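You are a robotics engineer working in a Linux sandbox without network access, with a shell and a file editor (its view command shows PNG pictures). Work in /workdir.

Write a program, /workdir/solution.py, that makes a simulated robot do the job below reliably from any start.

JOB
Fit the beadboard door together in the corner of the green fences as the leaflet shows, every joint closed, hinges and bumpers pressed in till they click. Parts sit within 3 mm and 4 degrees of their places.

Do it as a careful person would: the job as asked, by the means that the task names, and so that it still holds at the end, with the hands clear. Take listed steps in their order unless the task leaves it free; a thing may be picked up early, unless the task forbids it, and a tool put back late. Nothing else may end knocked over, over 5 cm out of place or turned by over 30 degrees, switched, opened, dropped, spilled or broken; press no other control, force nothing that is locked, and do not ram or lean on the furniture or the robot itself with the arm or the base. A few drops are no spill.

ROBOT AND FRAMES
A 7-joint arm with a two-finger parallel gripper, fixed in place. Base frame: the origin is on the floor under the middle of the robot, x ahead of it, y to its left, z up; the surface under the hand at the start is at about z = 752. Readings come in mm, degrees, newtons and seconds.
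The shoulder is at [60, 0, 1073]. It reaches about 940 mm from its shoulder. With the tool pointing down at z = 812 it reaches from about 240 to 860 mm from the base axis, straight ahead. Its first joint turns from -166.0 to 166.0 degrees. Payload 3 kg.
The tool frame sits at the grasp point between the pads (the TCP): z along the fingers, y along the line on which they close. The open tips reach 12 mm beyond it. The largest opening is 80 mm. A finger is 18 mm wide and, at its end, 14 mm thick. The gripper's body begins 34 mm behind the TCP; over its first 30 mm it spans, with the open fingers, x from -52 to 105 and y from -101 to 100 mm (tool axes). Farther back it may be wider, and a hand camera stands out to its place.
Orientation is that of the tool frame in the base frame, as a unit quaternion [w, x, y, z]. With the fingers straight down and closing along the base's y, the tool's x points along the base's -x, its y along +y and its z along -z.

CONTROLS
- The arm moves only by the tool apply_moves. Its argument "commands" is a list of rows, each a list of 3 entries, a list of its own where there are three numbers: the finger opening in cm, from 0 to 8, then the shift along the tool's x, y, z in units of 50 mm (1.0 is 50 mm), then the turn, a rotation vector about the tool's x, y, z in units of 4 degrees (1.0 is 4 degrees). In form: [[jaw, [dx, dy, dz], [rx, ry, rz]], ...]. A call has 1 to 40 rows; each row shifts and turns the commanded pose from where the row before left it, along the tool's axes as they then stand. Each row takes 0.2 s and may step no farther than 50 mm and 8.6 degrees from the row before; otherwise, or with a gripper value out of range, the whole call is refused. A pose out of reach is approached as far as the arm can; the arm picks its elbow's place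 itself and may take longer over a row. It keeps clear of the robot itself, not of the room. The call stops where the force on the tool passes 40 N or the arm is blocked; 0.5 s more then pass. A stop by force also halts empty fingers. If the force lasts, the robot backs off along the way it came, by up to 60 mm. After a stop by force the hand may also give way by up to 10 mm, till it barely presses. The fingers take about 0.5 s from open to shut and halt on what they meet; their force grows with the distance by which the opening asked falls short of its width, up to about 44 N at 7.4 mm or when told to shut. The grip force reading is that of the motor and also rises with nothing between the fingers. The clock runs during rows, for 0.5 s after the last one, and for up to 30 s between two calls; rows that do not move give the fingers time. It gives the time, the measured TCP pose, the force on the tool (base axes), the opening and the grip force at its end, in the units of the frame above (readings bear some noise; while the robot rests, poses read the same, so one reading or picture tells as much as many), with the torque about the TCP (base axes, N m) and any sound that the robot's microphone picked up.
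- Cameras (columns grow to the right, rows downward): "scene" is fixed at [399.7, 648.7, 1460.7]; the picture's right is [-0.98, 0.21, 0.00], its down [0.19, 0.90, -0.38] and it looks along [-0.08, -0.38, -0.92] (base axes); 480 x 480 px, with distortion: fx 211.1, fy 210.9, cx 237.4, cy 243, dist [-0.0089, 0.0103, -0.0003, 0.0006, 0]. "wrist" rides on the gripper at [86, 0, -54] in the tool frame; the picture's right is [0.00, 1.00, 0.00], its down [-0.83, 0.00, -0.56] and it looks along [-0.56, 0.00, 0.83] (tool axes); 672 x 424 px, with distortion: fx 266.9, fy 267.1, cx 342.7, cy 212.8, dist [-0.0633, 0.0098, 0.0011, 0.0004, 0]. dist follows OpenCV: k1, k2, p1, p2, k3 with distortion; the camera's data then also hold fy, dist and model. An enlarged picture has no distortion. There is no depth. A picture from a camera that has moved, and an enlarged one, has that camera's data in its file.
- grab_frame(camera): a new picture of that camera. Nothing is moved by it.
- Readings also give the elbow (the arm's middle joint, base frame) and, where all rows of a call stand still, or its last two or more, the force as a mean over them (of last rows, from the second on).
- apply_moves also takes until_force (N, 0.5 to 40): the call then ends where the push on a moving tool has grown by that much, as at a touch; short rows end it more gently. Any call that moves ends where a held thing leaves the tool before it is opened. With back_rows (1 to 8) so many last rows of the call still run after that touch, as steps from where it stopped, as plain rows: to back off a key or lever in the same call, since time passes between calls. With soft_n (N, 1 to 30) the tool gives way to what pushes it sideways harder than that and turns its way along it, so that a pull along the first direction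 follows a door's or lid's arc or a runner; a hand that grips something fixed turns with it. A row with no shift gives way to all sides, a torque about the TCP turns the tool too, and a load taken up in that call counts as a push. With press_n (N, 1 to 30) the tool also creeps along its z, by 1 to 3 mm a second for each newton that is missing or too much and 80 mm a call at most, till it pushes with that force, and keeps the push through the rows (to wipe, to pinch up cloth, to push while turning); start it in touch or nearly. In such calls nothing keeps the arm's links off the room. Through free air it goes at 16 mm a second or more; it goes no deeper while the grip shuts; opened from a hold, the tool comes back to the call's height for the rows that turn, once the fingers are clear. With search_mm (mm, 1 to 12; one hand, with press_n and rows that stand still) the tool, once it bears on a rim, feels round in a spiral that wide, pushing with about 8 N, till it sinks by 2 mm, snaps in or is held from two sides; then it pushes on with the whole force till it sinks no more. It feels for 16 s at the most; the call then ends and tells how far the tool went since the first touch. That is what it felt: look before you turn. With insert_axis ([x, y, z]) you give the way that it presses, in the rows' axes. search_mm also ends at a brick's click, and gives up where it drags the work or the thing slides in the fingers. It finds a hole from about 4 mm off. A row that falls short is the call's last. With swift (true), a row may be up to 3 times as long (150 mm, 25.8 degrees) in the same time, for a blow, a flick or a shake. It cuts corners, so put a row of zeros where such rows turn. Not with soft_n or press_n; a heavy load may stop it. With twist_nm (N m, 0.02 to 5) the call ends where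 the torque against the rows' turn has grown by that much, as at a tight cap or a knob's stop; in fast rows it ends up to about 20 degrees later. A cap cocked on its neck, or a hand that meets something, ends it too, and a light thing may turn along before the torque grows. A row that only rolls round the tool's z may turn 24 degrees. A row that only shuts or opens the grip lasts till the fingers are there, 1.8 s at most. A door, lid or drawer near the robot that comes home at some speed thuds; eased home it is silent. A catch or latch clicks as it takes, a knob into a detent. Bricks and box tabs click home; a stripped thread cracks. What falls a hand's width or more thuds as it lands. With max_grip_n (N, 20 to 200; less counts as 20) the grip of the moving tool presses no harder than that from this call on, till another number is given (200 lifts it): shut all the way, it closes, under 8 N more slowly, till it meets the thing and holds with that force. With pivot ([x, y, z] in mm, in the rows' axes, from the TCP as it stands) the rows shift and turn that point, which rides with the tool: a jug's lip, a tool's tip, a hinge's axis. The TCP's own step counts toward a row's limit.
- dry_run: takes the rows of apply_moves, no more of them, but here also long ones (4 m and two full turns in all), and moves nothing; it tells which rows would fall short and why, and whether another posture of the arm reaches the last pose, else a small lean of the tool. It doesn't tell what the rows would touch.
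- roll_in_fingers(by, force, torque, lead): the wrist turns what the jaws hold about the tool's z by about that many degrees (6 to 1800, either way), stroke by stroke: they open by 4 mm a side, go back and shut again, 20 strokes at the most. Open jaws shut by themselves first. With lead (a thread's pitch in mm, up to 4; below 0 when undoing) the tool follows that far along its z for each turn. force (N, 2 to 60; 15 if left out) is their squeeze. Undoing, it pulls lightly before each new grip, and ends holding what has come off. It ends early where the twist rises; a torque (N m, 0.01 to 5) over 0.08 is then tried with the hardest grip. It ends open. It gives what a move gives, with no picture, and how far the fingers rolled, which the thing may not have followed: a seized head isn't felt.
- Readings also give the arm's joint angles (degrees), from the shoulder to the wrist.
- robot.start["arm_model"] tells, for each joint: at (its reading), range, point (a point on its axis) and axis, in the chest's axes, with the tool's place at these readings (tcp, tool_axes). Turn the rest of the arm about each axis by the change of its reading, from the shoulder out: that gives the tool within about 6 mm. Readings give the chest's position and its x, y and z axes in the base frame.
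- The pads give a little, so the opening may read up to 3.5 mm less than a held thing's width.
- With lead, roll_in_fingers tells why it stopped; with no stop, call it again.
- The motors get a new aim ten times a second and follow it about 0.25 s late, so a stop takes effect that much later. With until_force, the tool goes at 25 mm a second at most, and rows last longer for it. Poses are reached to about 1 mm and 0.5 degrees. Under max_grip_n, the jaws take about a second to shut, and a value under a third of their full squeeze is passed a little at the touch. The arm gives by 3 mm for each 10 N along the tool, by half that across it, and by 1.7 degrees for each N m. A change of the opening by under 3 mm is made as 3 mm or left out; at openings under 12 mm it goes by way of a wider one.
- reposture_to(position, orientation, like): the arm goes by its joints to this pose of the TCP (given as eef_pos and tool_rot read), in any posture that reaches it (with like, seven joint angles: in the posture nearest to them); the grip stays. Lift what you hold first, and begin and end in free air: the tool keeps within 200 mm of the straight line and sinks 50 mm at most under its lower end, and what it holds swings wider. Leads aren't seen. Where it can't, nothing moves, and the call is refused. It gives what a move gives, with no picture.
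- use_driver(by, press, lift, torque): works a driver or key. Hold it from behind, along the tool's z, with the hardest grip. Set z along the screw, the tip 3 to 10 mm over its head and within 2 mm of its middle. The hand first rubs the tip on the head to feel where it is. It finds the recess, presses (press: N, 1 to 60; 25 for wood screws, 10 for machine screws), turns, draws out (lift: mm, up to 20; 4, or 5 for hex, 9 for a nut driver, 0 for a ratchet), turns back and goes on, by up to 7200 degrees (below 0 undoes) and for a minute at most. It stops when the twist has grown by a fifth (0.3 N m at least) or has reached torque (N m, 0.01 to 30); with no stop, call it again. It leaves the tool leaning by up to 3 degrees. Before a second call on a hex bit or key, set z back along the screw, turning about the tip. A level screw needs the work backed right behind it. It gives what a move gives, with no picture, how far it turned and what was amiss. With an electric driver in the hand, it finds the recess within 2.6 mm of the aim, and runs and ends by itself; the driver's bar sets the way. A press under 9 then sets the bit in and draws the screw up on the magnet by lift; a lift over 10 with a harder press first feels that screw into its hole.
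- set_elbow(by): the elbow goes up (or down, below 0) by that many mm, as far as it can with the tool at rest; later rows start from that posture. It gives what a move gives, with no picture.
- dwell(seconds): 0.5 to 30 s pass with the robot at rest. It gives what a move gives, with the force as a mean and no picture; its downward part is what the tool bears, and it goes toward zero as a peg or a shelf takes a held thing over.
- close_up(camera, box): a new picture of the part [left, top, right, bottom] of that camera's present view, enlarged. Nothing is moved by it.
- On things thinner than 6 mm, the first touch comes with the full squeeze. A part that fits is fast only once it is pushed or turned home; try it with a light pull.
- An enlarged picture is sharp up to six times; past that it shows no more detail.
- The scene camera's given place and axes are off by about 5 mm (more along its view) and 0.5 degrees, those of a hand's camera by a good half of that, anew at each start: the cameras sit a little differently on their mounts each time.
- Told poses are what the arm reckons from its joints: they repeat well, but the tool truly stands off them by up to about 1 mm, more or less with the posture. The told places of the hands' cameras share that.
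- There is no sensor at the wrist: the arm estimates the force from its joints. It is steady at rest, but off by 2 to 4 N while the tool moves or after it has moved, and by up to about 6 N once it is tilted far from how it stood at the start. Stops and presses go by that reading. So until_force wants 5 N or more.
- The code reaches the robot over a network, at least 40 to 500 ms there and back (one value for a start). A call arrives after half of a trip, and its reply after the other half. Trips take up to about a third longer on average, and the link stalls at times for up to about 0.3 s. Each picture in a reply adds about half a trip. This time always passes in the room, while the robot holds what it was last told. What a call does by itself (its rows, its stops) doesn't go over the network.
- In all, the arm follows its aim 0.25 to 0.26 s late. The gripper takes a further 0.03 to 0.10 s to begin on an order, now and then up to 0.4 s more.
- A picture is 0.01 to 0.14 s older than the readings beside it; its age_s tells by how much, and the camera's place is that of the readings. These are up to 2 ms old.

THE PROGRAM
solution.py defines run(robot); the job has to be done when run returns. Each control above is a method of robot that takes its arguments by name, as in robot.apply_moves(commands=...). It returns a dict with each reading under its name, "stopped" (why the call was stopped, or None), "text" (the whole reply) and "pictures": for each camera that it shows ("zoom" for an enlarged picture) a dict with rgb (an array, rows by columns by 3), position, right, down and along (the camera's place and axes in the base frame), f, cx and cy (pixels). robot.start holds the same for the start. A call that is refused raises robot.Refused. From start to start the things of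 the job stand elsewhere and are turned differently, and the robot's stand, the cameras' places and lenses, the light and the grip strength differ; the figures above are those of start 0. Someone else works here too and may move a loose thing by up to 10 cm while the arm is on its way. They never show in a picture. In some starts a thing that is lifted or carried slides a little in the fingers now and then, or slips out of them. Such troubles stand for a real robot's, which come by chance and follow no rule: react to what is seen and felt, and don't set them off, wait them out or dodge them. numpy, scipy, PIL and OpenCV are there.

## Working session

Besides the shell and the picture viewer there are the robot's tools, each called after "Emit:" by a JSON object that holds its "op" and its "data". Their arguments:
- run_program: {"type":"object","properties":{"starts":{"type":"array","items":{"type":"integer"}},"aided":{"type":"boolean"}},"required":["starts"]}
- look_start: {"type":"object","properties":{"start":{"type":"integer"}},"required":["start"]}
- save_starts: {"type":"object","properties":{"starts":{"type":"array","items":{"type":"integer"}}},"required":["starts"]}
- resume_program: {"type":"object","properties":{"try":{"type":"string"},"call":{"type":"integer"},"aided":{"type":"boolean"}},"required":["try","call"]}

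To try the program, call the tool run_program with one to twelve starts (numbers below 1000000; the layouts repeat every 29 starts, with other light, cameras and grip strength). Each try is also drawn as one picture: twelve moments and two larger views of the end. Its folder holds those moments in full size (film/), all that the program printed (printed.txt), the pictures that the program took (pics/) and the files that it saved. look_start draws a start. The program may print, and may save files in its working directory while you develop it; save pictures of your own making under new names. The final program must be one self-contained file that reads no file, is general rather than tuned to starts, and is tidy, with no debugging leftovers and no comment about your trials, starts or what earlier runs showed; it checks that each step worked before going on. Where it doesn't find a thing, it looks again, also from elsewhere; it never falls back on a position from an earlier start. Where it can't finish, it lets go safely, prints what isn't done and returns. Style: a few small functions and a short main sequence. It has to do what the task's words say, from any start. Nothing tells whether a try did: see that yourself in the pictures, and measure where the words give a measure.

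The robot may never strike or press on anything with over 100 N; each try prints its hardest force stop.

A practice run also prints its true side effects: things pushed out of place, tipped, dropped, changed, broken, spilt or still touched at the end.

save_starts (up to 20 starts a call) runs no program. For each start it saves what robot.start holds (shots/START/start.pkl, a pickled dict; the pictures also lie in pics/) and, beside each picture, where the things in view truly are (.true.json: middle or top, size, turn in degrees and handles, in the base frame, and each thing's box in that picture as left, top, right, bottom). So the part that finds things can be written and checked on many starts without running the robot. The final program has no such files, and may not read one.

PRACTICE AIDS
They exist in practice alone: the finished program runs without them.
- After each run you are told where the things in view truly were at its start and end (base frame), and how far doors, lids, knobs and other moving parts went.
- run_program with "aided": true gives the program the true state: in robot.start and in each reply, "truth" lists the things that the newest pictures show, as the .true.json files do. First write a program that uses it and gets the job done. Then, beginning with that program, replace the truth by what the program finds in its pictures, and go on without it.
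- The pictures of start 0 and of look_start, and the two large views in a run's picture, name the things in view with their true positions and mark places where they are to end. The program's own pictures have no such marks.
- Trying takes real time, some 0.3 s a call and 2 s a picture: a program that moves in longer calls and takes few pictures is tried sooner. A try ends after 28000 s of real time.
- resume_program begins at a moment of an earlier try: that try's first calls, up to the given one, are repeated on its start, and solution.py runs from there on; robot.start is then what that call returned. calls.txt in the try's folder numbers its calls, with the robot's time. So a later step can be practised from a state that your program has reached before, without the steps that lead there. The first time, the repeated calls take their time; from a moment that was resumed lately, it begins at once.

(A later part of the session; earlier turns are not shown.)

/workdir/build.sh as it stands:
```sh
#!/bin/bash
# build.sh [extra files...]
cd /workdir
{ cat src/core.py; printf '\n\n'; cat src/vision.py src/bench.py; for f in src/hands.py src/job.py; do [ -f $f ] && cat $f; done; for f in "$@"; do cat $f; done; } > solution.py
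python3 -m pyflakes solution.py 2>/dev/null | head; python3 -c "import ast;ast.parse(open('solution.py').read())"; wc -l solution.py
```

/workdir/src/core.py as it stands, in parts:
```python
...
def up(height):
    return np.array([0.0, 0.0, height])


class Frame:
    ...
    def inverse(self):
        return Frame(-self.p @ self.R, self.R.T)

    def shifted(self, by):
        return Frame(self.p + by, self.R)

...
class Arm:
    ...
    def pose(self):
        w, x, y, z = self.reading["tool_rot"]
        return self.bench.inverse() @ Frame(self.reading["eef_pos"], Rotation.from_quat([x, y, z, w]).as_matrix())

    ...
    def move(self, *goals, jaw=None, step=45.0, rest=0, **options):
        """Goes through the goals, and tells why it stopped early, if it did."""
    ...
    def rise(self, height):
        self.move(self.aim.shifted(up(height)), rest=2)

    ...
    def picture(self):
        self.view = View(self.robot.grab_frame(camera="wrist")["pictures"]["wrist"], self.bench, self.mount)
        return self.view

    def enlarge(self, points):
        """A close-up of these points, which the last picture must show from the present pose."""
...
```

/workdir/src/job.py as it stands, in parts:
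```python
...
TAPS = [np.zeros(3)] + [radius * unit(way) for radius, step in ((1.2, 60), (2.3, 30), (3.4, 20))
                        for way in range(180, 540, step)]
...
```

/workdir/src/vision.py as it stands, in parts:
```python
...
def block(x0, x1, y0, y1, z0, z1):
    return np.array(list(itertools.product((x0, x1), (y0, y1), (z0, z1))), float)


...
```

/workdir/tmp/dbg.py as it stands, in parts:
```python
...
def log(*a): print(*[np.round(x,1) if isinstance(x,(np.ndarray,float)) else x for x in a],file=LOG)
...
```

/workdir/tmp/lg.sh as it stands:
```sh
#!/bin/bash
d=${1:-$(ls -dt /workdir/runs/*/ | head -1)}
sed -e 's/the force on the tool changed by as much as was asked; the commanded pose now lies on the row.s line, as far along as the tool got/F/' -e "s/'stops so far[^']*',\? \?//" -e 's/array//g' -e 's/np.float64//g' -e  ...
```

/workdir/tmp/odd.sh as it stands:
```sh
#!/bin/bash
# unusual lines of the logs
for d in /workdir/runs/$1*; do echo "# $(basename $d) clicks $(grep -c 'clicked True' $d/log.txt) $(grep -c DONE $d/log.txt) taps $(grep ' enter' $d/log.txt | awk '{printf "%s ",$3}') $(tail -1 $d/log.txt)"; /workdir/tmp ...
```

Emit:
{"op": "run_program", "data": {"starts": [0,3,4,5,7,8], "aided": true}}

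```text
start 0: the program ran to its end; ended at 879 s after 576 calls; force stops 0; side effects: none; picture: runs/027_start0/film.png
truly, at the start (base frame, mm): hinge stile middle [286.0, 387.0, 749.0], turned -45.0 degrees; closing stile middle [625.0, 96.0, 749.0], turned 138.0 degrees; door rail middle [195.0, 455.0, 749.0], turned -44.0 degrees; door rail middle [659.0, -7.0, 749.0], turned 131.0 degrees; beadboard slat middle [175.0, 625.0, 746.0], turned -148.0 degrees; beadboard slat middle [725.0, -64.0, 746.0], turned -40.0 degrees; beadboard slat middle [332.0, 691.0, 746.0], turned 140.0 degrees; beadboard slat middle [-7.0, 600.0, 746.0], turned -44.0 degrees; press-in hinge middle [826.0, -149.0, 758.0], turned -141.0 degrees; press-in hinge middle [837.0, 89.0, 758.0], turned -154.0 degrees; door bumper middle [795.0, -215.0, 746.0], turned 113.0 degrees; door leaflet middle [690.0, 557.0, 873.0], turned -56.0 degrees
truly, at the end (base frame, mm): hinge stile middle [397.0, 360.0, 761.0], turned -45.0 degrees; closing stile middle [557.0, 200.0, 761.0], turned 135.0 degrees; door rail middle [550.0, 353.0, 761.0], turned -135.0 degrees; door rail middle [405.0, 207.0, 761.0], turned 45.0 degrees; beadboard slat middle [492.0, 265.0, 765.0], turned -45.0 degrees; beadboard slat middle [462.0, 296.0, 765.0], turned -45.0 degrees; beadboard slat middle [432.0, 326.0, 765.0], turned 135.0 degrees; beadboard slat middle [523.0, 235.0, 765.0], turned -45.0 degrees; press-in hinge middle [447.0, 416.0, 801.0], turned -45.0 degrees; press-in hinge middle [341.0, 310.0, 801.0], turned -45.0 degrees; door bumper middle [644.0, 271.0, 771.0], turned -150.0 degrees; door bumper middle [486.0, 112.0, 771.0], turned -33.0 degrees; door leaflet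 middle [690.0, 557.0, 873.0], turned -56.0 degrees
The door is fitted together.

start 3: the program ran to its end; ended at 1020 s after 603 calls; force stops 0; side effects: none; picture: runs/027_start3/film.png
truly, at the start (base frame, mm): hinge stile middle [266.0, 522.0, 749.0], turned -42.0 degrees; closing stile middle [578.0, 188.0, 749.0], turned 138.0 degrees; door rail middle [174.0, 561.0, 749.0], turned -38.0 degrees; door rail middle [611.0, 92.0, 749.0], turned 131.0 degrees; beadboard slat middle [127.0, 627.0, 746.0], turned -47.0 degrees; beadboard slat middle [809.0, -48.0, 746.0], turned 127.0 degrees; beadboard slat middle [300.0, 729.0, 746.0], turned -133.0 degrees; beadboard slat middle [69.0, 714.0, 746.0], turned 117.0 degrees; press-in hinge middle [784.0, 237.0, 758.0], turned 82.0 degrees; press-in hinge middle [778.0, 91.0, 758.0], turned 120.0 degrees; door bumper middle [672.0, 56.0, 746.0], turned -89.0 degrees; door bumper middle [632.0, -18.0, 746.0], turned -135.0 degrees
truly, at the end (base frame, mm): hinge stile middle [362.0, 466.0, 761.0], turned -45.0 degrees; closing stile middle [521.0, 306.0, 761.0], turned 135.0 degrees; door rail middle [369.0, 313.0, 761.0], turned 45.0 degrees; door rail middle [514.0, 459.0, 761.0], turned -135.0 degrees; beadboard slat middle [396.0, 432.0, 765.0], turned 135.0 degrees; beadboard slat middle [487.0, 341.0, 765.0], turned -45.0 degrees; beadboard slat middle [457.0, 371.0, 765.0], turned 135.0 degrees; beadboard slat middle [426.0, 401.0, 765.0], turned -45.0 degrees; press-in hinge middle [412.0, 522.0, 801.0], turned -45.0 degrees; press-in hinge middle [306.0, 416.0, 801.0], turned -45.0 degrees; door bumper middle [451.0, 218.0, 771.0], turned -30.0 degrees; door bumper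 middle [609.0, 377.0, 771.0], turned -117.0 degrees; door leaflet middle [697.0, 569.0, 873.0], turned -48.0 degrees
The door is fitted together.

start 4: the program ran to its end; ended at 870 s after 587 calls; force stops 0; side effects: none; picture: runs/027_start4/film.png
truly, at the start (base frame, mm): hinge stile middle [256.0, 433.0, 749.0], turned -44.0 degrees; closing stile middle [605.0, 126.0, 749.0], turned 135.0 degrees; door rail middle [183.0, 471.0, 749.0], turned -49.0 degrees; door rail middle [643.0, 15.0, 749.0], turned 137.0 degrees; beadboard slat middle [117.0, 554.0, 746.0], turned -63.0 degrees; beadboard slat middle [796.0, -61.0, 746.0], turned -135.0 degrees; beadboard slat middle [275.0, 687.0, 746.0], turned -174.0 degrees; beadboard slat middle [92.0, 733.0, 746.0], turned 156.0 degrees; press-in hinge middle [880.0, 183.0, 758.0], turned -66.0 degrees; press-in hinge middle [787.0, 123.0, 758.0], turned 18.0 degrees; door bumper middle [766.0, -154.0, 746.0], turned 45.0 degrees; door bumper middle [631.0, -120.0, 746.0], turned 10.0 degrees; bumper holder middle [706.0, -112.0, 748.0], turned 45.0 degrees
truly, at the end (base frame, mm): hinge stile middle [362.0, 394.0, 761.0], turned -45.0 degrees; closing stile middle [521.0, 235.0, 761.0], turned 135.0 degrees; door rail middle [515.0, 388.0, 761.0], turned -135.0 degrees; door rail middle [369.0, 243.0, 761.0], turned 45.0 degrees; beadboard slat middle [396.0, 361.0, 765.0], turned 135.0 degrees; beadboard slat middle [426.0, 331.0, 765.0], turned 135.0 degrees; beadboard slat middle [457.0, 301.0, 765.0], turned 135.0 degrees; beadboard slat middle [487.0, 270.0, 765.0], turned 135.0 degrees; press-in hinge middle [305.0, 345.0, 801.0], turned -45.0 degrees; press-in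 hinge middle [411.0, 451.0, 801.0], turned -45.0 degrees; door bumper middle [609.0, 306.0, 771.0], turned -180.0 degrees; door bumper middle [451.0, 148.0, 771.0], turned -60.0 degrees; door leaflet middle [695.0, 459.0, 873.0], turned -54.0 degrees
The door is fitted together.

start 5: the program ran to its end; ended at 940 s after 587 calls; force stops 0; side effects: none; picture: runs/027_start5/film.png
truly, at the start (base frame, mm): hinge stile middle [211.0, 560.0, 749.0], turned -47.0 degrees; closing stile middle [592.0, 267.0, 749.0], turned 139.0 degrees; door rail middle [145.0, 617.0, 749.0], turned -45.0 degrees; door rail middle [596.0, 148.0, 749.0], turned 136.0 degrees; beadboard slat middle [82.0, 669.0, 746.0], turned -44.0 degrees; beadboard slat middle [644.0, 73.0, 746.0], turned -50.0 degrees; beadboard slat middle [288.0, 815.0, 746.0], turned 144.0 degrees; beadboard slat middle [-8.0, 735.0, 746.0], turned -38.0 degrees; press-in hinge middle [727.0, -63.0, 758.0], turned -161.0 degrees; press-in hinge middle [845.0, 184.0, 758.0], turned -29.0 degrees; door bumper middle [476.0, 129.0, 746.0], turned -68.0 degrees; door bumper middle [686.0, 258.0, 746.0], turned 133.0 degrees
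truly, at the end (base frame, mm): hinge stile middle [326.0, 501.0, 761.0], turned -45.0 degrees; closing stile middle [486.0, 342.0, 761.0], turned 135.0 degrees; door rail middle [479.0, 494.0, 761.0], turned -135.0 degrees; door rail middle [334.0, 349.0, 761.0], turned 45.0 degrees; beadboard slat middle [421.0, 407.0, 765.0], turned -45.0 degrees; beadboard slat middle [361.0, 467.0, 765.0], turned -45.0 degrees; beadboard slat middle [391.0, 437.0, 765.0], turned 135.0 degrees; beadboard slat middle [451.0, 377.0, 765.0], turned -45.0 degrees; press-in hinge middle [376.0, 557.0, 801.0], turned -44.0 degrees; press-in hinge middle [270.0, 451.0, 801.0], turned -45.0 degrees; door bumper middle [415.0, 254.0, 771.0], turned -60.0 degrees; door bumper middle [574.0, 412.0, 771.0], turned -150.0 degrees; door leaflet middle [640.0, 718.0, 873.0], turned -57.0 degrees
The door is fitted together.

start 7: the program ran to its end; ended at 1020 s after 713 calls; force stops 0; side effects: none; picture: runs/027_start7/film.png
truly, at the start (base frame, mm): hinge stile middle [220.0, 564.0, 749.0], turned -48.0 degrees; closing stile middle [501.0, 178.0, 749.0], turned 135.0 degrees; door rail middle [82.0, 553.0, 749.0], turned -47.0 degrees; door rail middle [612.0, 143.0, 749.0], turned 141.0 degrees; beadboard slat middle [40.0, 617.0, 746.0], turned -45.0 degrees; beadboard slat middle [655.0, 70.0, 746.0], turned -39.0 degrees; beadboard slat middle [344.0, 786.0, 746.0], turned -20.0 degrees; beadboard slat middle [26.0, 744.0, 746.0], turned -33.0 degrees; press-in hinge middle [681.0, -113.0, 758.0], turned 118.0 degrees; press-in hinge middle [666.0, 401.0, 758.0], turned 142.0 degrees; door bumper middle [796.0, 280.0, 746.0], turned -166.0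 degrees
truly, at the end (base frame, mm): hinge stile middle [291.0, 466.0, 761.0], turned -45.0 degrees; closing stile middle [451.0, 306.0, 761.0], turned 135.0 degrees; door rail middle [444.0, 459.0, 761.0], turned -135.0 degrees; door rail middle [299.0, 313.0, 761.0], turned 45.0 degrees; beadboard slat middle [326.0, 431.0, 765.0], turned -45.0 degrees; beadboard slat middle [386.0, 371.0, 765.0], turned -45.0 degrees; beadboard slat middle [417.0, 341.0, 765.0], turned -45.0 degrees; beadboard slat middle [356.0, 401.0, 765.0], turned -45.0 degrees; press-in hinge middle [341.0, 522.0, 801.0], turned -45.0 degrees; press-in hinge middle [235.0, 416.0, 801.0], turned -45.0 degrees; door bumper middle [539.0, 377.0, 771.0], turned -149.0 degrees; door bumper middle [380.0, 218.0, 771.0], turned -58.0 degrees; door leaflet middle [668.0, 653.0, 873.0], turned -46.0 degrees
The door is fitted together.

start 8: the program ran to its end; ended at 1445 s after 961 calls; force stops 0; side effects: none; picture: runs/027_start8/film.png
truly, at the start (base frame, mm): hinge stile middle [308.0, 480.0, 749.0], turned -46.0 degrees; closing stile middle [668.0, 186.0, 749.0], turned -46.0 degrees; door rail middle [191.0, 516.0, 749.0], turned -58.0 degrees; door rail middle [683.0, 66.0, 749.0], turned 139.0 degrees; beadboard slat middle [468.0, 723.0, 746.0], turned 78.0 degrees; beadboard slat middle [728.0, 2.0, 746.0], turned -48.0 degrees; beadboard slat middle [236.0, 677.0, 746.0], turned 52.0 degrees; beadboard slat middle [64.0, 632.0, 746.0], turned -61.0 degrees; press-in hinge middle [880.0, -19.0, 758.0], turned -71.0 degrees; press-in hinge middle [888.0, 212.0, 758.0], turned 70.0 degrees; door bumper middle [562.0, 5.0, 746.0], turned -134.0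 degrees; door bumper middle [753.0, -142.0, 746.0], turned 51.0 degrees
truly, at the end (base frame, mm): hinge stile middle [397.0, 430.0, 761.0], turned -45.0 degrees; closing stile middle [556.0, 270.0, 761.0], turned 135.0 degrees; door rail middle [550.0, 423.0, 761.0], turned -135.0 degrees; door rail middle [403.0, 277.0, 761.0], turned 45.0 degrees; beadboard slat middle [523.0, 305.0, 765.0], turned -45.0 degrees; beadboard slat middle [493.0, 335.0, 765.0], turned 135.0 degrees; beadboard slat middle [463.0, 365.0, 765.0], turned -45.0 degrees; beadboard slat middle [432.0, 396.0, 765.0], turned 135.0 degrees; press-in hinge middle [447.0, 486.0, 801.0], turned -45.0 degrees; press-in hinge middle [341.0, 380.0, 801.0], turned -45.0 degrees; door bumper middle [644.0, 341.0, 771.0], turned -120.0 degrees; door bumper middle [486.0, 182.0, 771.0], turned -60.0 degrees; door leaflet middle [825.0, 569.0, 873.0], turned -39.0 degrees
The door is fitted together.
```

```bash
cd /workdir; tmp/odd.sh 027 170 24
```

```text
# 027_start0 clicks 4 1 taps 0 0 7 0  cpu 28.2 MB 284
== slat 3 n 204 t 298.3
 NOT there slat score 0.20 (-321.3 -105.5 0.0 y77.0) 0.22 was (-318.5 -99.0 0.0 y76.6) T(-223.6 -128.3 5.8 y-103 t0)
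 SEEK slat [-318. -99. 0.] ['0.93 (-428.8 -245.4 0.0 y1.4) T(-428.0 -246.2 5.8 y1 t0)', '0.89 (-223.8 -128.3 0.0 y77.1) T(-223.6 -128.3 5.8 y-103 t0)'] cpu 1 n 223
== slat 4 n 255 t 370.3
 drag slat (-428.8 -245.4 0.0 y1.4) [-39. 45. 0.] [60. 1. 0.]
== close n 552 t 842.9
 push 180 NOTE none
# 027_start3 clicks 4 1 taps 0 0 7 4  cpu 31.5 MB 301
== second rail n 272 t 467.0
!!STOP stopped in row 6: the held thing left the tool; th n 281 p [ -66. -216. 72.] a [124. 0. -0.] F [-1. -1. 0.] w 0.0 J [ 69. 20. 0. 137. -1. 23. -8.]
 LOST rail (-65.5 -216.3 55.6 y33.5)
 SEEK rail [ -66. -216. 56.] ['0.99 (-119.2 -208.5 0.0 y13.8) T(-118.2 -206.7 8.3 y14 t0)'] cpu 2 n 293
== bumper n 441 t 755.5
!!STOP stopped in row 13: the held thing left the tool; t n 453 p [ 357. -154. 56.] a [47. 0. 0.] F [ 0. -2. -0.] w 0.0 J [ 34. 30. -10. 124. 11. 28. 13.]
 LOST bumper (357.3 -153.9 42.7 y46.7)
 SEEK bumper [ 357. -154. 43.] ['1.00 (383.0 -160.7 0.0 y60.3) T(382.5 -163.1 5.3 y-30 t90)'] cpu 3 n 465
== close n 579 t 978.6
 push 180 NOTE none
# 027_start4 clicks 4 1 taps 0 0 0 0  cpu 28.0 MB 297
== slat 4 n 237 t 343.1
!!STOP stopped in row 9: the held thing left the tool; th n 246 p [-204. -140. 57.] a [105. -0. 0.] F [-3. 1. 1.] w 0.0 J [ 54. 32. 21. 122. -23. 29. 32.]
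 LOST slat (-214.3 -101.4 42.8 y14.7 t1)
 SEEK slat [-214. -101. 43.] ['0.96 (-262.9 -97.7 0.9 y16.6 t3) T(-262.5 -98.1 5.9 y-164 t0)'] cpu 1 n 259
== bumper n 441 t 653.9
 sits False 0.96 [-4. -0.4 0.1] [-0.3 -2.4 -0.9] w 11.5
== close n 563 t 835.1
 push 180 NOTE none
# 027_start5 clicks 4 1 taps 0 0 0 0  cpu 37.7 MB 299
== slat 1 n 143 t 207.2
 NOT there slat score 0.05 (-270.3 -184.4 0.0 y10.6) 0.06 was (-264.3 -183.9 0.0 y1.4) T(-322.3 -151.7 4.9 y13 t0)
 SEEK slat [-264. -184. 0.] ['0.97 (-321.8 -152.2 0.3 y12.5 t4) T(-322.3 -151.7 4.9 y13 t0)', '0.97 (-374.0 -200.8 0.4 y7.1 t4) T(-374.7 -201.1 4.9 y7 t0)'] cpu 1 n 159
== slat 3 n 223 t 340.2
 NOTE no drag slat (-321.8 -152.2 0.3 y12.5 t4)
 NOTE no drag slat (-374.0 -200.8 0.4 y7.1 t4)
 LOST slat (-321.8 -152.2 0.3 y12.5 t4)
NOTE straighten [ 78. 46. 41. 62. -53. 92. -65.] [129. 49. -48. 65. 8. 79. -89.]
NOTE straighten [127. 49. -43. 71. 5. 72. -86.] [126. 48. -40. 71. 3. 72. -85.]
 SEEK slat [-322. -152. 0.] ['0.99 (-322.4 -152.6 0.0 y12.6) T(-322.3 -151.7 4.9 y13 t0)', '0.96 (-374.7 -201.4 -0.4 y7.2 t4) T(-374.7 -201.1 4.9 y7 t0)'] cpu 1 n 238
NOTE straighten [119. 26. -61. 124. -4. 48. -76.] [ 72. 14. -12. 122. -29. 53. -59.]
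== slat 4 n 271 t 421.6
 NOTE no drag slat (-374.7 -201.4 -0.4 y7.2 t4)
 LOST slat (-374.7 -201.4 -0.4 y7.2 t4)
 SEEK slat [-375. -201. -0.] ['0.98 (-374.6 -200.8 0.0 y7.1) T(-374.7 -201.1 4.9 y7 t0)'] cpu 1 n 283
== closing stile n 347 t 551.7
 measured False closing stile 0.87 (252.8 -139.7 12.0 y-179.9) T(253.2 -140.6 19.9 y180 t0)
== close n 563 t 901.9
 push 180 NOTE none
# 027_start7 clicks 4 1 taps 0 1 37 1 1  cpu 25.7 MB 285
== bumper n 425 t 624.3
 enter False 37 [8.0, 6.3, 6.2, 6.5] at [-2.8 0.9 11.3] F [-1.1 1.3 0.4]
 measured False closing stile 1.00 (254.9 -132.1 12.0 y-179.2) T(254.8 -130.9 20.7 y-179 t0)
== bumper n 619 t 884.8
 measured False closing stile 0.98 (255.7 -132.6 12.0 y-178.9) T(255.5 -131.6 20.7 y-179 t0)
== close n 664 t 947.5
 push 180 NOTE none
 measured False hinge stile 0.49 (27.0 -129.4 12.0 y-0.1) T(26.4 -128.9 20.7 y0 t0)
 measured False rail 0.37 (140.5 -26.3 12.0 y-90.0) T(139.5 -25.6 20.7 y-90 t0)
 measured False rail 0.41 (141.3 -231.7 12.0 y90.1) T(140.3 -231.4 20.7 y90 t0)
 measured False closing stile 0.64 (256.4 -129.8 12.0 y178.0) T(252.6 -128.8 20.7 y-180 t0)
 push 180 NOTE none
# 027_start8 clicks 4 1 taps 0 0 37 37 1 1  cpu 61.9 MB 303
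== slat 4 n 243 t 362.0
 drag slat (-130.2 125.9 0.0 y122.6) [106. -20. 0.] [ 8. -29. 0.]
!!STOP stopped in row 7: the held thing left the tool; th n 263 p [-54. 27. 70.] a [178. 0. -0.] F [ 1. -0. -2.] w 0.0 J [ 39. 51. 22. 85. -23. 49. -64.]
 LOST slat (-13.6 25.9 55.2 y88.1)
 SEEK slat [-14. 26. 55.] ['0.97 (-61.9 50.8 0.0 y109.4) T(-61.6 52.7 4.6 y109 t0)'] cpu 1 n 275
== second rail n 307 t 457.0
!!STOP stopped in row 17: the held thing left the tool; t n 316 p [ 162. -262. 53.] a [0. 0. 0.] F [ 2. -1. 0.] w 0.0 J [ 49. 15. -11. 152. 14. 13. 70.]
 LOST rail (161.8 -262.0 37.1 y90.1)
 SEEK rail [ 162. -262. 37.] ['0.99 (164.7 -261.1 11.4 y92.6 t1) T(165.4 -260.5 19.6 y93 t0)'] cpu 1 n 330
== hinge n 436 t 659.5
!!STOP stopped in row 5: the held thing left the tool; th n 448 p [437. -8. 54.] a [180. 15. -0.] F [ 1. 0. -0.] w 0.0 J [ 31. 55. -15. 80. -3. 40. -109.]
 LOST hinge (464.2 20.9 22.3 y89.7)
 SEEK hinge [464. 21. 22.] ['0.79 (498.8 42.8 2.4 y107.6 t11) T(500.6 49.2 16.6 y23 t91)'] cpu 10 n 461
 sits False 0.29 [-6.8 -0. -0.4] [ 1.2 3.7 -5.3] w 17.2
 NOT there hinge score 0.36 (176.1 -128.9 31.0 y0.8) 0.45 was (175.0 -130.0 31.0 y0.0) T(156.2 -129.7 47.6 y-0 t92)
 SEEK hinge [ 175. -130. 31.] ['0.70 (151.7 -129.8 30.3 y-0.4 t3) T(156.2 -129.7 47.6 y-0 t92)'] cpu 12 n 507
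== bumper n 549 t 842.1
 measured False closing stile 0.48 (256.4 -131.4 12.0 y179.2) T(263.0 -130.4 19.6 y-177 t0)
 enter False 37 [7.6, 7.8, 7.3, 7.5] at [-3.4 1.3 10.7] F [ 0.2 0.2 -1.2]
 measured False closing stile 0.51 (257.1 -131.2 12.0 y179.1) T(263.0 -130.4 19.6 y-177 t0)
!!STOP stopped in row 3: the held thing left the tool; th n 711 p [ 262. -130. 60.] a [-0. 0. 0.] F [ 0. 0. -1.] w 0.0 J [ 34. 29. -6. 123. 6. 28. 69.]
 enter False 37 [7.3, 7.3, 7.2, 7.1] at [-3. 1.4 10.3] F [ 0.7 -0.4 0.1]
 measured False closing stile 0.99 (262.7 -131.2 12.0 y-176.7) T(263.0 -130.4 19.6 y-177 t0)
== bumper n 891 t 1340.9
```

View /workdir/runs/027_start8/film.png

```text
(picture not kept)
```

```bash
cd /workdir; sed -n '/== closing stile/,$p' runs/027_start8/log.txt | cut -c1-165 | head -75; echo; sed -n '/== bumper/,/== close/p' runs/027_start7/log.txt | cut -c1-165
```

```text
== closing stile n 362 t 535.0
  there closing stile 1.00 (390.6 -111.7 0.0 y-1.4) -> (391.7 -111.1 0.0 y-1.5) T(391.7 -110.6 7.6 y-1 t0)
  grip cost 0 [89.  0.  0.]
  let go (283.5 -143.1 15.3 y-179.8) w 53.4
  there closing stile 1.00 (283.0 -144.0 12.0 y180.0) -> (282.9 -145.4 12.0 y-179.7) T(282.1 -143.9 19.6 y180 t0)
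  push 90 -1.0
  push 180 -0.3
  measured True closing stile 0.88 (252.8 -130.3 12.0 y179.9) T(253.8 -129.7 19.6 y180 t0)
== hinge n 394 t 592.7
  measured True hinge stile 0.90 (27.3 -130.1 12.0 y-0.1) T(27.5 -129.7 19.6 y-0 t0)
  there hinge 0.67 (680.6 -104.4 0.0 y-25.9) -> (684.0 -105.0 0.0 y-26.2) T(686.5 -105.7 16.6 y-26 t92)
  grip cost 17 [ -6. -15.   0.]
  let go (175.1 -130.2 31.5 y0.1) w 17.6
  there hinge 0.61 (175.0 -130.0 31.0 y0.0) -> (172.5 -130.9 31.0 y-0.0) T(176.0 -129.7 47.6 y-0 t92)
  there hinge 0.77 (172.5 -130.9 31.0 y-0.0) -> (172.4 -129.9 31.0 y-0.3) T(176.0 -129.7 47.6 y-0 t92)
  grip cost 0 [-0. 48. -0.]
  sits True 0.88 [ 0.8 -0.4  0.8] [ 0.3 -0.2  0. ] w 17.6
  enter True 0 [] at [-0.5 -0.1  4.4] F [ 0.2  0.6 -0.3]
  let go (5.2 -55.1 61.2 y-0.2 t93) w 17.6
   SOUND ['heard: snap']
  clicked True
== hinge n 436 t 659.5
  measured True hinge stile 0.83 (27.2 -130.4 12.0 y-0.0) T(27.5 -129.7 19.6 y-0 t0)
  there hinge 0.86 (530.7 57.7 0.0 y115.5) -> (530.8 57.9 0.0 y115.5) T(528.8 63.3 16.6 y115 t92)
  grip cost 37 [-154.   15.    0.]
!!STOP stopped in row 5: the held thing left the tool; th n 448 p [437.  -8.  54.] a [180.  15.  -0.] F [ 1.  0. -0.] w 0.0 J [  31.   55.  -15.   80.   -3.   40. -1
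  LOST hinge (464.2 20.9 22.3 y89.7)
  scan [464.  21.  22.] ['hinge 0.71 (501.6 43.6 0.0 y107.2)']
  SEEK hinge [464.  21.  22.] ['0.79 (498.8 42.8 2.4 y107.6 t11) T(500.6 49.2 16.6 y23 t91)'] cpu 10 n 461
  there hinge 0.51 (498.8 42.8 2.4 y107.6 t11) -> (500.3 44.7 2.4 y104.2 t11) T(500.6 49.2 16.6 y23 t91)
  grip cost 32 [ 99. -25.   2.]
  let go (175.1 -130.2 36.3 y-0.0) w 17.2
  there hinge 0.51 (175.0 -130.0 31.0 y0.0) -> (177.2 -131.8 31.0 y-1.8) T(178.8 -129.7 47.6 y-0 t92)
  there hinge 0.76 (177.2 -131.8 31.0 y-1.8) -> (175.2 -129.7 31.0 y0.2) T(178.8 -129.7 47.6 y-0 t92)
  grip cost 0 [ 0. 48. -0.]
  sits False 0.29 [-6.8 -0.  -0.4] [ 1.2  3.7 -5.3] w 17.2
  let go (175.8 -129.5 30.6 y0.1 t1) w 17.2
  NOT there hinge score 0.36 (176.1 -128.9 31.0 y0.8) 0.45 was (175.0 -130.0 31.0 y0.0) T(156.2 -129.7 47.6 y-0 t92)
  scan [ 175. -130.   31.] []
  SEEK hinge [ 175. -130.   31.] ['0.70 (151.7 -129.8 30.3 y-0.4 t3) T(156.2 -129.7 47.6 y-0 t92)'] cpu 12 n 507
  measured True hinge stile 0.88 (27.6 -130.0 12.0 y-0.0) T(27.5 -129.7 19.6 y-0 t0)
  there hinge 0.59 (151.7 -129.8 30.3 y-0.4 t3) -> (153.9 -128.9 30.3 y0.1 t3) T(156.2 -129.7 47.6 y-0 t92)
  grip cost 20 [ 0. -1. -7.]
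  let go (174.9 -129.2 35.3 y-0.0) w 17.6
  there hinge 0.65 (175.0 -130.0 31.0 y0.0) -> (173.7 -129.8 31.0 y0.6) T(178.1 -129.0 47.6 y-0 t92)
  there hinge 0.76 (173.7 -129.8 31.0 y0.6) -> (174.3 -129.0 31.0 y-0.6) T(178.1 -129.0 47.6 y-0 t92)
  grip cost 0 [-1. 48.  0.]
  sits True 0.88 [ 0.6 -0.8 -0.1] [ 0.  -0.  -0.2] w 17.6
  enter True 0 [] at [-0.5  0.1  4.9] F [ 1.1  0.1 -0.3]
  let go (5.3 -204.9 61.7 y2.1 t92) w 17.6
   SOUND ['heard: snap']
  clicked True
== bumper n 549 t 842.1
  measured False closing stile 0.48 (256.4 -131.4 12.0 y179.2) T(263.0 -130.4 19.6 y-177 t0)
  there bumper 0.94 (682.3 -286.5 0.0 y-84.2) -> (684.0 -286.4 0.0 y-83.6) T(683.7 -282.5 4.6 y96 t90)
  grip cost 0 [96.  0.  0.]
  let go (261.9 -129.7 29.3 y0.1) w 11.7
  there bumper 0.97 (262.0 -130.0 31.0 y0.0) -> (262.1 -129.8 31.0 y-0.0) T(258.7 -129.0 35.6 y90 t90)
  there bumper 0.94 (262.1 -129.8 31.0 y-0.0) -> (262.9 -129.1 31.0 y-0.1) T(258.7 -129.0 35.6 y90 t90)
  grip cost 0 [-0. 62. -0.]
  sits True 0.91 [ 2.  -0.5  0.6] [-0.1 -0.1 -1.4] w 11.3
  enter False 37 [7.6, 7.8, 7.3, 7.5] at [-3.4  1.3 10.7] F [ 0.2  0.2 -1.2]
  let go (262.7 -129.5 29.8 y-0.1) w 11.3
  there bumper 0.93 (262.0 -130.0 31.0 y0.0) -> (262.2 -129.9 31.0 y-0.7) T(258.0 -129.7 35.6 y90 t90)
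  measured False closing stile 0.51 (257.1 -131.2 12.0 y179.1) T(263.0 -130.4 19.6 y-177 t0)
  there bumper 0.96 (262.2 -129.9 31.0 y-0.7) -> (261.9 -130.5 31.0 y0.1) T(258.0 -129.7 35.6 y90 t90)
  grip cost 0 [0. 0. 0.]
!!STOP stopped in row 3: the held thing left the tool; th n 711 p [ 262. -130.   60.] a [-0.  0.  0.] F [ 0.  0. -1.] w 0.0 J [ 34.  29.  -6. 123.   6.  28.  69.]
  let go (261.9 -130.2 46.4 y-0.3) w 0.0
  there bumper 0.99 (262.0 -130.0 31.0 y0.0) -> (261.8 -130.9 31.0 y-1.4) T(258.0 -129.7 35.6 y90 t90)
  there bumper 0.92 (261.8 -130.9 31.0 y-1.4) -> (262.4 -130.3 31.0 y0.3) T(258.0 -129.7 35.6 y90 t90)
  grip cost 0 [ 0. 62. -0.]
  sits True 0.90 [ 1.4 -0.9  1. ] [ 0.2 -0.2  0.9] w 11.3
  enter False 37 [7.3, 7.3, 7.2, 7.1] at [-3.   1.4 10.3] F [ 0.7 -0.4  0.1]
  let go (261.7 -129.5 30.1 y0.1) w 11.3

== bumper n 425 t 624.3
  measured True closing stile 0.87 (252.8 -129.6 12.0 y-179.9) T(252.6 -128.8 20.7 y-180 t0)
  there bumper 0.97 (516.4 98.5 0.0 y58.9) -> (517.2 99.4 0.0 y59.7) T(514.9 96.9 5.7 y-121 t90)
  grip cost 0 [60.  0.  0.]
  let go (262.1 -129.9 29.3 y-0.2) w 11.6
  there bumper 0.99 (262.0 -130.0 31.0 y0.0) -> (262.9 -130.0 31.0 y-1.0) T(259.0 -129.5 36.7 y89 t90)
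  there bumper 0.92 (262.9 -130.0 31.0 y-1.0) -> (262.6 -130.0 31.0 y-0.0) T(259.0 -129.5 36.7 y89 t90)
  grip cost 0 [-0. 62.  0.]
  sits True 0.89 [ 2.2 -0.7  0.3] [-0.6 -0.1  0. ] w 11.3
  enter False 37 [8.0, 6.3, 6.2, 6.5] at [-2.8  0.9 11.3] F [-1.1  1.3  0.4]
  let go (262.7 -130.1 30.1 y-0.1) w 11.3
  there bumper 0.99 (262.0 -130.0 31.0 y0.0) -> (262.4 -130.7 31.0 y0.4) T(259.0 -129.5 36.7 y90 t90)
  measured False closing stile 1.00 (254.9 -132.1 12.0 y-179.2) T(254.8 -130.9 20.7 y-179 t0)
  there bumper 0.98 (262.4 -130.7 31.0 y0.4) -> (262.4 -131.1 31.0 y-0.7) T(259.0 -129.5 36.7 y90 t90)
  grip cost 0 [-1.  0.  0.]
  let go (262.2 -130.1 31.6 y-0.2) w 11.3
  there bumper 0.98 (262.0 -130.0 31.0 y0.0) -> (262.6 -130.8 31.0 y-1.0) T(258.3 -130.2 36.7 y90 t90)
  there bumper 0.94 (262.6 -130.8 31.0 y-1.0) -> (262.3 -130.7 31.0 y0.6) T(258.3 -130.2 36.7 y90 t90)
  grip cost 0 [ 1. 62. -0.]
  sits True 0.93 [ 1.9 -1.1  0.4] [-0.6  0.2  1.5] w 11.3
  enter True 1 [7.9] at [-1.  -0.5  3.2] F [-1.1  1.7 -2.3]
  let go (262.1 -244.4 37.8 y-177.1 t90) w 11.3
   SOUND ['heard: snap']
  clicked True
== bumper n 619 t 884.8
  measured False closing stile 0.98 (255.7 -132.6 12.0 y-178.9) T(255.5 -131.6 20.7 y-179 t0)
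  there bumper 0.98 (650.5 -54.5 0.0 y18.4) -> (651.0 -53.5 0.0 y19.0) T(647.2 -53.7 5.7 y-162 t90)
  grip cost 0 [19.  0.  0.]
  let go (262.0 -130.4 29.5 y-0.0) w 11.6
  there bumper 0.98 (262.0 -130.0 31.0 y0.0) -> (262.0 -131.3 31.0 y-0.6) T(258.3 -130.2 36.7 y90 t90)
  there bumper 0.95 (262.0 -131.3 31.0 y-0.6) -> (262.0 -131.4 31.0 y0.8) T(258.3 -130.2 36.7 y90 t90)
  grip cost 0 [ 1. 62. -0.]
  sits True 0.81 [ 0.2 -1.9  0.4] [-0.2  1.1  1.3] w 11.3
  enter True 1 [8.1] at [-1.4  0.2  3.1] F [-0.6  0.1  3. ]
  let go (265.0 -13.6 37.8 y124.9 t90) w 11.3
   SOUND ['heard: snap']
  clicked True
== close n 664 t 947.5
```

```bash
cd /workdir; sed -n '445,475p' runs/027_start7/calls.txt | cut -c1-260; ls runs/027_start7 | grep lineup
```

```text
445 650.9 s apply_moves
446 651.0 s grab_frame
447 651.8 s apply_moves
448 653.3 s apply_moves
449 655.6 s apply_moves
450 656.4 s apply_moves
451 658.1 s apply_moves
452 658.2 s dry_run
453 664.8 s apply_moves
454 664.9 s grab_frame
455 665.0 s close_up
456 666.0 s apply_moves
457 667.5 s apply_moves
458 668.6 s apply_moves
459 669.6 s apply_moves
460 671.5 s apply_moves
461 672.6 s apply_moves
462 673.6 s apply_moves
463 675.7 s apply_moves
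464 676.8 s apply_moves
465 677.8 s apply_moves
466 679.8 s apply_moves
467 681.0 s apply_moves
468 681.9 s apply_moves
469 683.5 s apply_moves
470 684.7 s apply_moves
471 685.6 s apply_moves
472 687.4 s apply_moves
473 688.5 s apply_moves
474 689.5 s apply_moves
475 691.3 s apply_moves
ov_020_lineup.jpg
ov_024_lineup.jpg
ov_028_lineup.jpg
ov_033_lineup.jpg
ov_037_lineup.jpg
```

```bash
cd /workdir; cat > tmp/r.py <<'EOF'
RESUME=('027_start7',425)
def enter(arm,seated,entry):
    for i,shift in enumerate(TAPS[:12]):
        aim = seated.shifted(shift)
        arm.move(aim.shifted(up(entry + 3)), rest=1)
        a=arm.pose.p-seated.p
        s=arm.move(aim.shifted(up(entry - 7)), until_force=6, step=1)
        log('tap',shift[:2],a,arm.pose.p-seated.p,arm.force,arm.width)
        if i<3 or i==11:
            arm.picture(); v=arm.enlarge(arm.pose.p+block(-25,25,-25,25,-25,10)); cv2.imwrite('tap_%d.jpg'%i,v.rgb[:,:,::-1].astype(np.uint8))
            log([ (x['name'],arm.bench.inverse()(x['centre']).round(1),x['tilt']) for x in arm.robot.now if 'bumper' in x['name'] or 'closing' in x['name']])
        if arm.pose.p[2] < seated.p[2] + entry - 3 or arm.width < 5: break
        arm.rise(3)
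    raise KeyError('stop')
EOF
./build.sh tmp/dbg.py tmp/r.py
```

```text
1482 solution.py
```

Emit:
{"op": "resume_program", "data": {"try": "027_start7", "call": 425, "aided": true}}

```text
start 7: the program ran to its end; ended at 715 s after 74 calls; force stops 0; side effects: bead bumper2 is still touched; picture: runs/028_start7/film.png
truly, at the start (base frame, mm): hinge stile middle [220.0, 564.0, 749.0], turned -48.0 degrees; closing stile middle [501.0, 178.0, 749.0], turned 135.0 degrees; door rail middle [82.0, 553.0, 749.0], turned -47.0 degrees; door rail middle [612.0, 143.0, 749.0], turned 141.0 degrees; beadboard slat middle [40.0, 617.0, 746.0], turned -45.0 degrees; beadboard slat middle [655.0, 70.0, 746.0], turned -39.0 degrees; beadboard slat middle [344.0, 786.0, 746.0], turned -20.0 degrees; beadboard slat middle [26.0, 744.0, 746.0], turned -33.0 degrees; press-in hinge middle [681.0, -113.0, 758.0], turned 118.0 degrees; press-in hinge middle [666.0, 401.0, 758.0], turned 142.0 degrees; door bumper middle [796.0, 280.0, 746.0], turned -166.0 degrees
truly, at the end (base frame, mm): hinge stile middle [291.0, 466.0, 761.0], turned -45.0 degrees; closing stile middle [451.0, 305.0, 761.0], turned 135.0 degrees; door rail middle [444.0, 459.0, 761.0], turned -135.0 degrees; door rail middle [299.0, 313.0, 761.0], turned 45.0 degrees; beadboard slat middle [326.0, 432.0, 765.0], turned -45.0 degrees; beadboard slat middle [386.0, 371.0, 765.0], turned -45.0 degrees; beadboard slat middle [416.0, 341.0, 765.0], turned -45.0 degrees; beadboard slat middle [356.0, 401.0, 765.0], turned -45.0 degrees; press-in hinge middle [341.0, 522.0, 801.0], turned -45.0 degrees; press-in hinge middle [235.0, 416.0, 801.0], turned -45.0 degrees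; door bumper middle [381.0, 213.0, 782.0], turned -57.0 degrees; bumper holder middle [635.0, -41.0, 748.0], turned 45.0 degrees
^^^^^^^^^^^^^
  File "solution.py", line 1482, in enter
    raise KeyError('stop')
KeyError: 'stop'
```

```bash
cd /workdir; cat runs/028_start7/log.txt | cut -c1-200 | head -40; cat tmp/ov.py | head -20; python3 tmp/ov.py 'runs/028_start7' 'tap_*.jpg' 2 600 || python3 tmp/ov.py '028_start7' 'tap_*.jpg' 2 600
```

```text
== bumper n 425 t 624.3
  measured True closing stile 0.86 (252.6 -129.4 12.0 y-179.9) T(252.6 -128.8 20.7 y-180 t0)
  there bumper 0.97 (516.4 98.5 0.0 y58.9) -> (517.1 99.1 0.0 y58.3) T(514.9 96.9 5.7 y-121 t90)
  grip cost 0 [58.  0.  0.]
  let go (262.0 -129.1 30.2 y-0.0) w 11.6
  there bumper 0.99 (262.0 -130.0 31.0 y0.0) -> (262.7 -129.5 31.0 y-0.6) T(258.3 -128.8 36.7 y90 t90)
  there bumper 0.99 (262.7 -129.5 31.0 y-0.6) -> (261.9 -129.5 31.0 y1.1) T(258.3 -128.8 36.7 y90 t90)
  grip cost 0 [ 1. 62.  0.]
  sits True 0.95 [ 2.6 -0.8  1.2] [-0.8  0.3  2.7] w 11.6
tap [0. 0.] [ 0.1 -0.4 10.5] [0.8 0.3 7. ] [-1.8  0.2  0.7] 11.6
[('closing stile', array([ 252.6, -128.8,   20.7]), 0), ('door bumper', array([ 268.2, -241.9,   38.7]), 1), ('bumper holder', array([ 628.2, -243.9,    7.7]), 0)]
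tap [-1.2  0. ] [-1.4 -0.4 10.7] [-0.6 -0.4  7.2] [-1.6  0.2  2.2] 11.6
[('closing stile', array([ 252.6, -128.8,   20.7]), 0), ('door bumper', array([ 266.8, -241.9,   38.7]), 1), ('bumper holder', array([ 628.2, -243.9,    7.7]), 0)]
tap [-0.6 -1. ] [-1.1 -0.6 10.6] [-0.6 -0.3  7.1] [ 0.8  0.2 -0.2] 11.6
[('closing stile', array([ 252.6, -128.8,   20.7]), 0), ('door bumper', array([ 266.8, -241.9,   38.7]), 0), ('bumper holder', array([ 628.2, -243.9,    7.7]), 0)]
tap [ 0.6 -1. ] [ 0.4 -1.4 11. ] [ 0.7 -1.3  7.1] [0.1 1.3 0.7] 11.6
tap [ 1.2 -0. ] [ 0.9 -0.1 10.7] [1.2 0.3 7. ] [ 0.9 -0.9  2.8] 11.6
tap [0.6 1. ] [ 0.4  0.8 10.7] [1.  0.9 7. ] [-0.9  0.1  0.4] 11.6
tap [-0.6  1. ] [-0.7  0.8 10.5] [-0.8  1.2  7. ] [0.2 1.5 0.1] 11.6
tap [-2.3  0. ] [-2.2 -0.5 10.8] [-2.1 -0.4  5.7] [ 0.2  3.2 -0.6] 11.6
tap [-2.  -1.2] [-1.9 -1.3 11. ] [-1.7 -0.9  6.9] [-0.4  0.4  0.7] 11.6
tap [-1.2 -2. ] [-1.3 -2.3 10.7] [-0.9 -1.6  7. ] [1.1 2.5 0.4] 11.6
tap [-0.  -2.3] [-0.2 -2.1 10.7] [ 0.5 -1.9  7. ] [ 0.3 -0.3 -0.9] 11.6
tap [ 1.2 -2. ] [ 1.3 -2.6 10.7] [ 1.7 -2.5  7.1] [-0.   0.6  0.2] 11.6
[('closing stile', array([ 253.3, -129.5,   20.7]), 0), ('door bumper', array([ 269. , -244. ,   38.7]), 0), ('bumper holder', array([ 628.2, -243.9,    7.7]), 0)]
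bench, *details)
    ~~~~~~^^^^^^^^^^^^^^^^^
  File "solution.py", line 1457, in fit_fitting
    def fit_fitting(*a): _ff(*a)
                         ~~~^^^^
  File "solution.py", line 1451, in g
    else: f(*a)
          ~^^^^
  File "solution.py", line 1351, in g
    r=f(*a,**k)
  File "solution.py", line 1260, in fit_fitting
    if not sits_true(bench, fitting) or not enter(arm, seat @ fitting.hold, fitting.entry):
                                            ~~~~~^^^^^^^^^^^^^^^^^^^^^^^^^^^^^^^^^^^^^^^^^
  File "solution.py", line 1482, in enter
    raise KeyError('stop')
import sys; sys.path.insert(0,'/workdir/tmp')
from dev import *
import os
# ov.py dir pattern cols [width]
if os.path.exists('/workdir/tmp/m1.png'): os.remove('/workdir/tmp/m1.png')
fs=[f for p in sys.argv[2].split(',') for d in sorted(glob.glob('/workdir/runs/'+sys.argv[1])) for f in sorted(glob.glob(d+'/'+p))]; c=int(sys.argv[3]); w=int(sys.argv[4]) if len(sys.argv)>4 else 672
ims=[]
for f in fs:
    im=cv2.imread(f)[:,:,::-1]; im=cv2.resize(im,(w,int(w*im.shape[0]/im.shape[1])),interpolation=cv2.INTER_AREA); cv2.putText(im,f.split('runs/')[1][4:40],(3,14),0,.45,(255,255,0)); ims.append(im)
save('/workdir/tmp/m1.png',tile(ims,c)); print(len(ims))
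4Traceback (most recent call last):
  File "/workdir/tmp/ov.py", line 10, in <module>
    save('/workdir/tmp/m1.png',tile(ims,c)); print(len(ims))
                               ~~~~^^^^^^^
  File "/workdir/tmp/dev.py", line 39, in tile
    h=max(i.shape[0] for i in ims); w=max(i.shape[1] for i in ims)
ValueError: max() iterable argument is empty
```

View /workdir/tmp/m1.png

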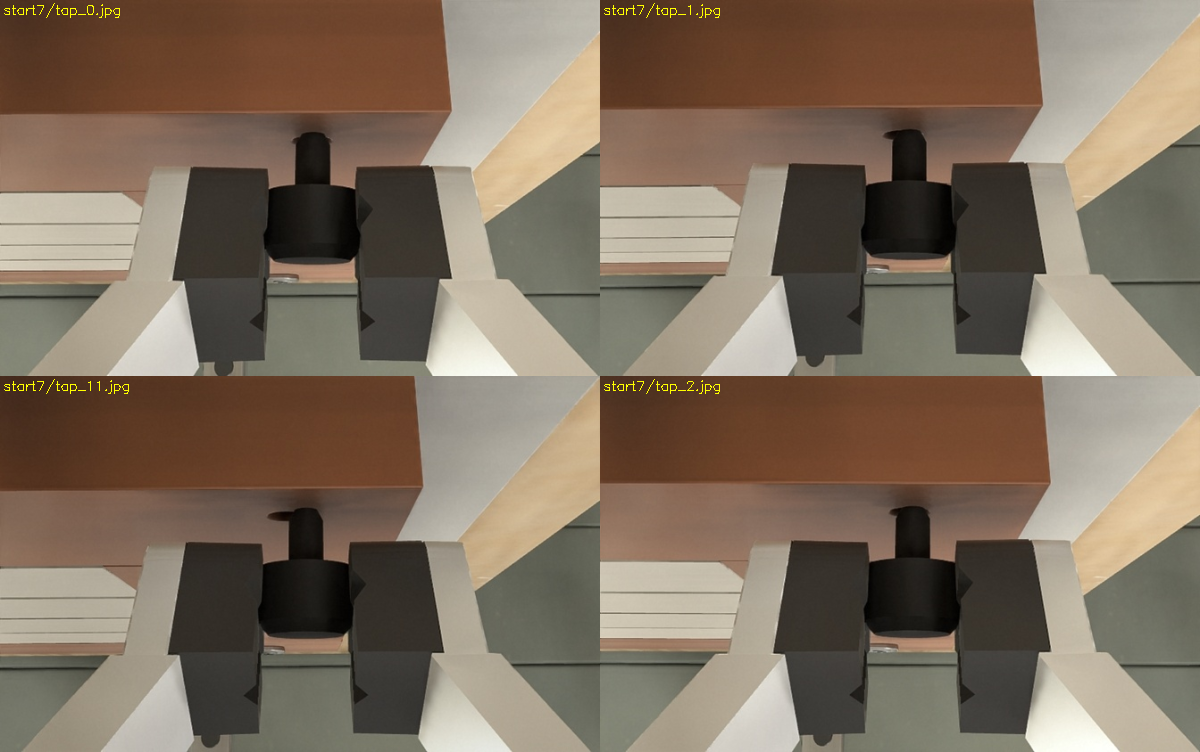

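```bash
cd /workdir; ls runs/027_start8/ | grep -E "lineup|gone"; python3 tmp/ov.py '027_start8' 'ov_02[5-9]*lineup.jpg,ov_03[0-6]*lineup.jpg,*gone.jpg' 2 560; python3 - <<'EOF'
import re,glob
for f in sorted(glob.glob('/workdir/runs/027*/log.txt')):
    L=open(f).read().split('\n')
    print(f[14:25],[ (re.findall(r'\[(.*?)\]',a)[0], re.findall(r'at \[(.*?)\]',b)[0][:9]) for a,b in zip(L,L[1:]) if 'sits True' in a and 'enter True' in b])
EOF
```

```text
ov_027_lineup.jpg
ov_034_lineup.jpg
ov_035_gone.jpg
ov_041_lineup.jpg
ov_045_lineup.jpg
ov_050_lineup.jpg
ov_055_lineup.jpg
ov_059_lineup.jpg
3
027_start0/ [('0.2 0.7 0.8', '-0.8 -0.4'), ('0.4 0.  0.7', '-0.3 -0.3'), ('2.1 0.3 1. ', '-2.3 -0.4'), ('-0.5 -0.3  0.8', '-0.4 -0.3')]
027_start3/ [(' 0.4 -0.9  1. ', ' 0.3 -0.2'), (' 0.3 -0.8  1.5', '-0.  -0.3'), (' 2.9 -0.7  0.4', '-2.  -0.4'), ('-0.  -2.5  0.5', '0.9 0.1 2')]
027_start4/ [('-0.  -0.2  1. ', '-0.4 -0.7'), ('-0.4 -0.7  0.9', '-0.4 -0.5'), ('-3.3 -0.4 -0.3', ' 0.  -0.1'), ('-0.7 -0.3  0.7', '-0.1 -0.4')]
027_start5/ [(' 0.8 -0.6  0.3', '-0.6  0. '), ('-0.6 -0.7  0.9', ' 0.3 -0.7'), ('-2.5 -0.6  0.1', ' 0.9 -0.2'), ('-0.1 -2.1  0.5', '-0.3  0.4')]
027_start7/ [(' 0.5 -1.2  0.6', '-0.3  0.4'), (' 0.1 -1.1  0.6', '-1.1  0.3'), (' 1.9 -1.1  0.4', '-1.  -0.5'), (' 0.2 -1.9  0.4', '-1.4  0.2')]
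027_start8/ [(' 0.8 -0.4  0.8', '-0.5 -0.1'), (' 0.6 -0.8 -0.1', '-0.5  0.1'), (' 2.7 -0.3  0.8', '-1.1 -0.3'), ('-0.3 -2.3  1.3', '-1.1 -0. ')]
```

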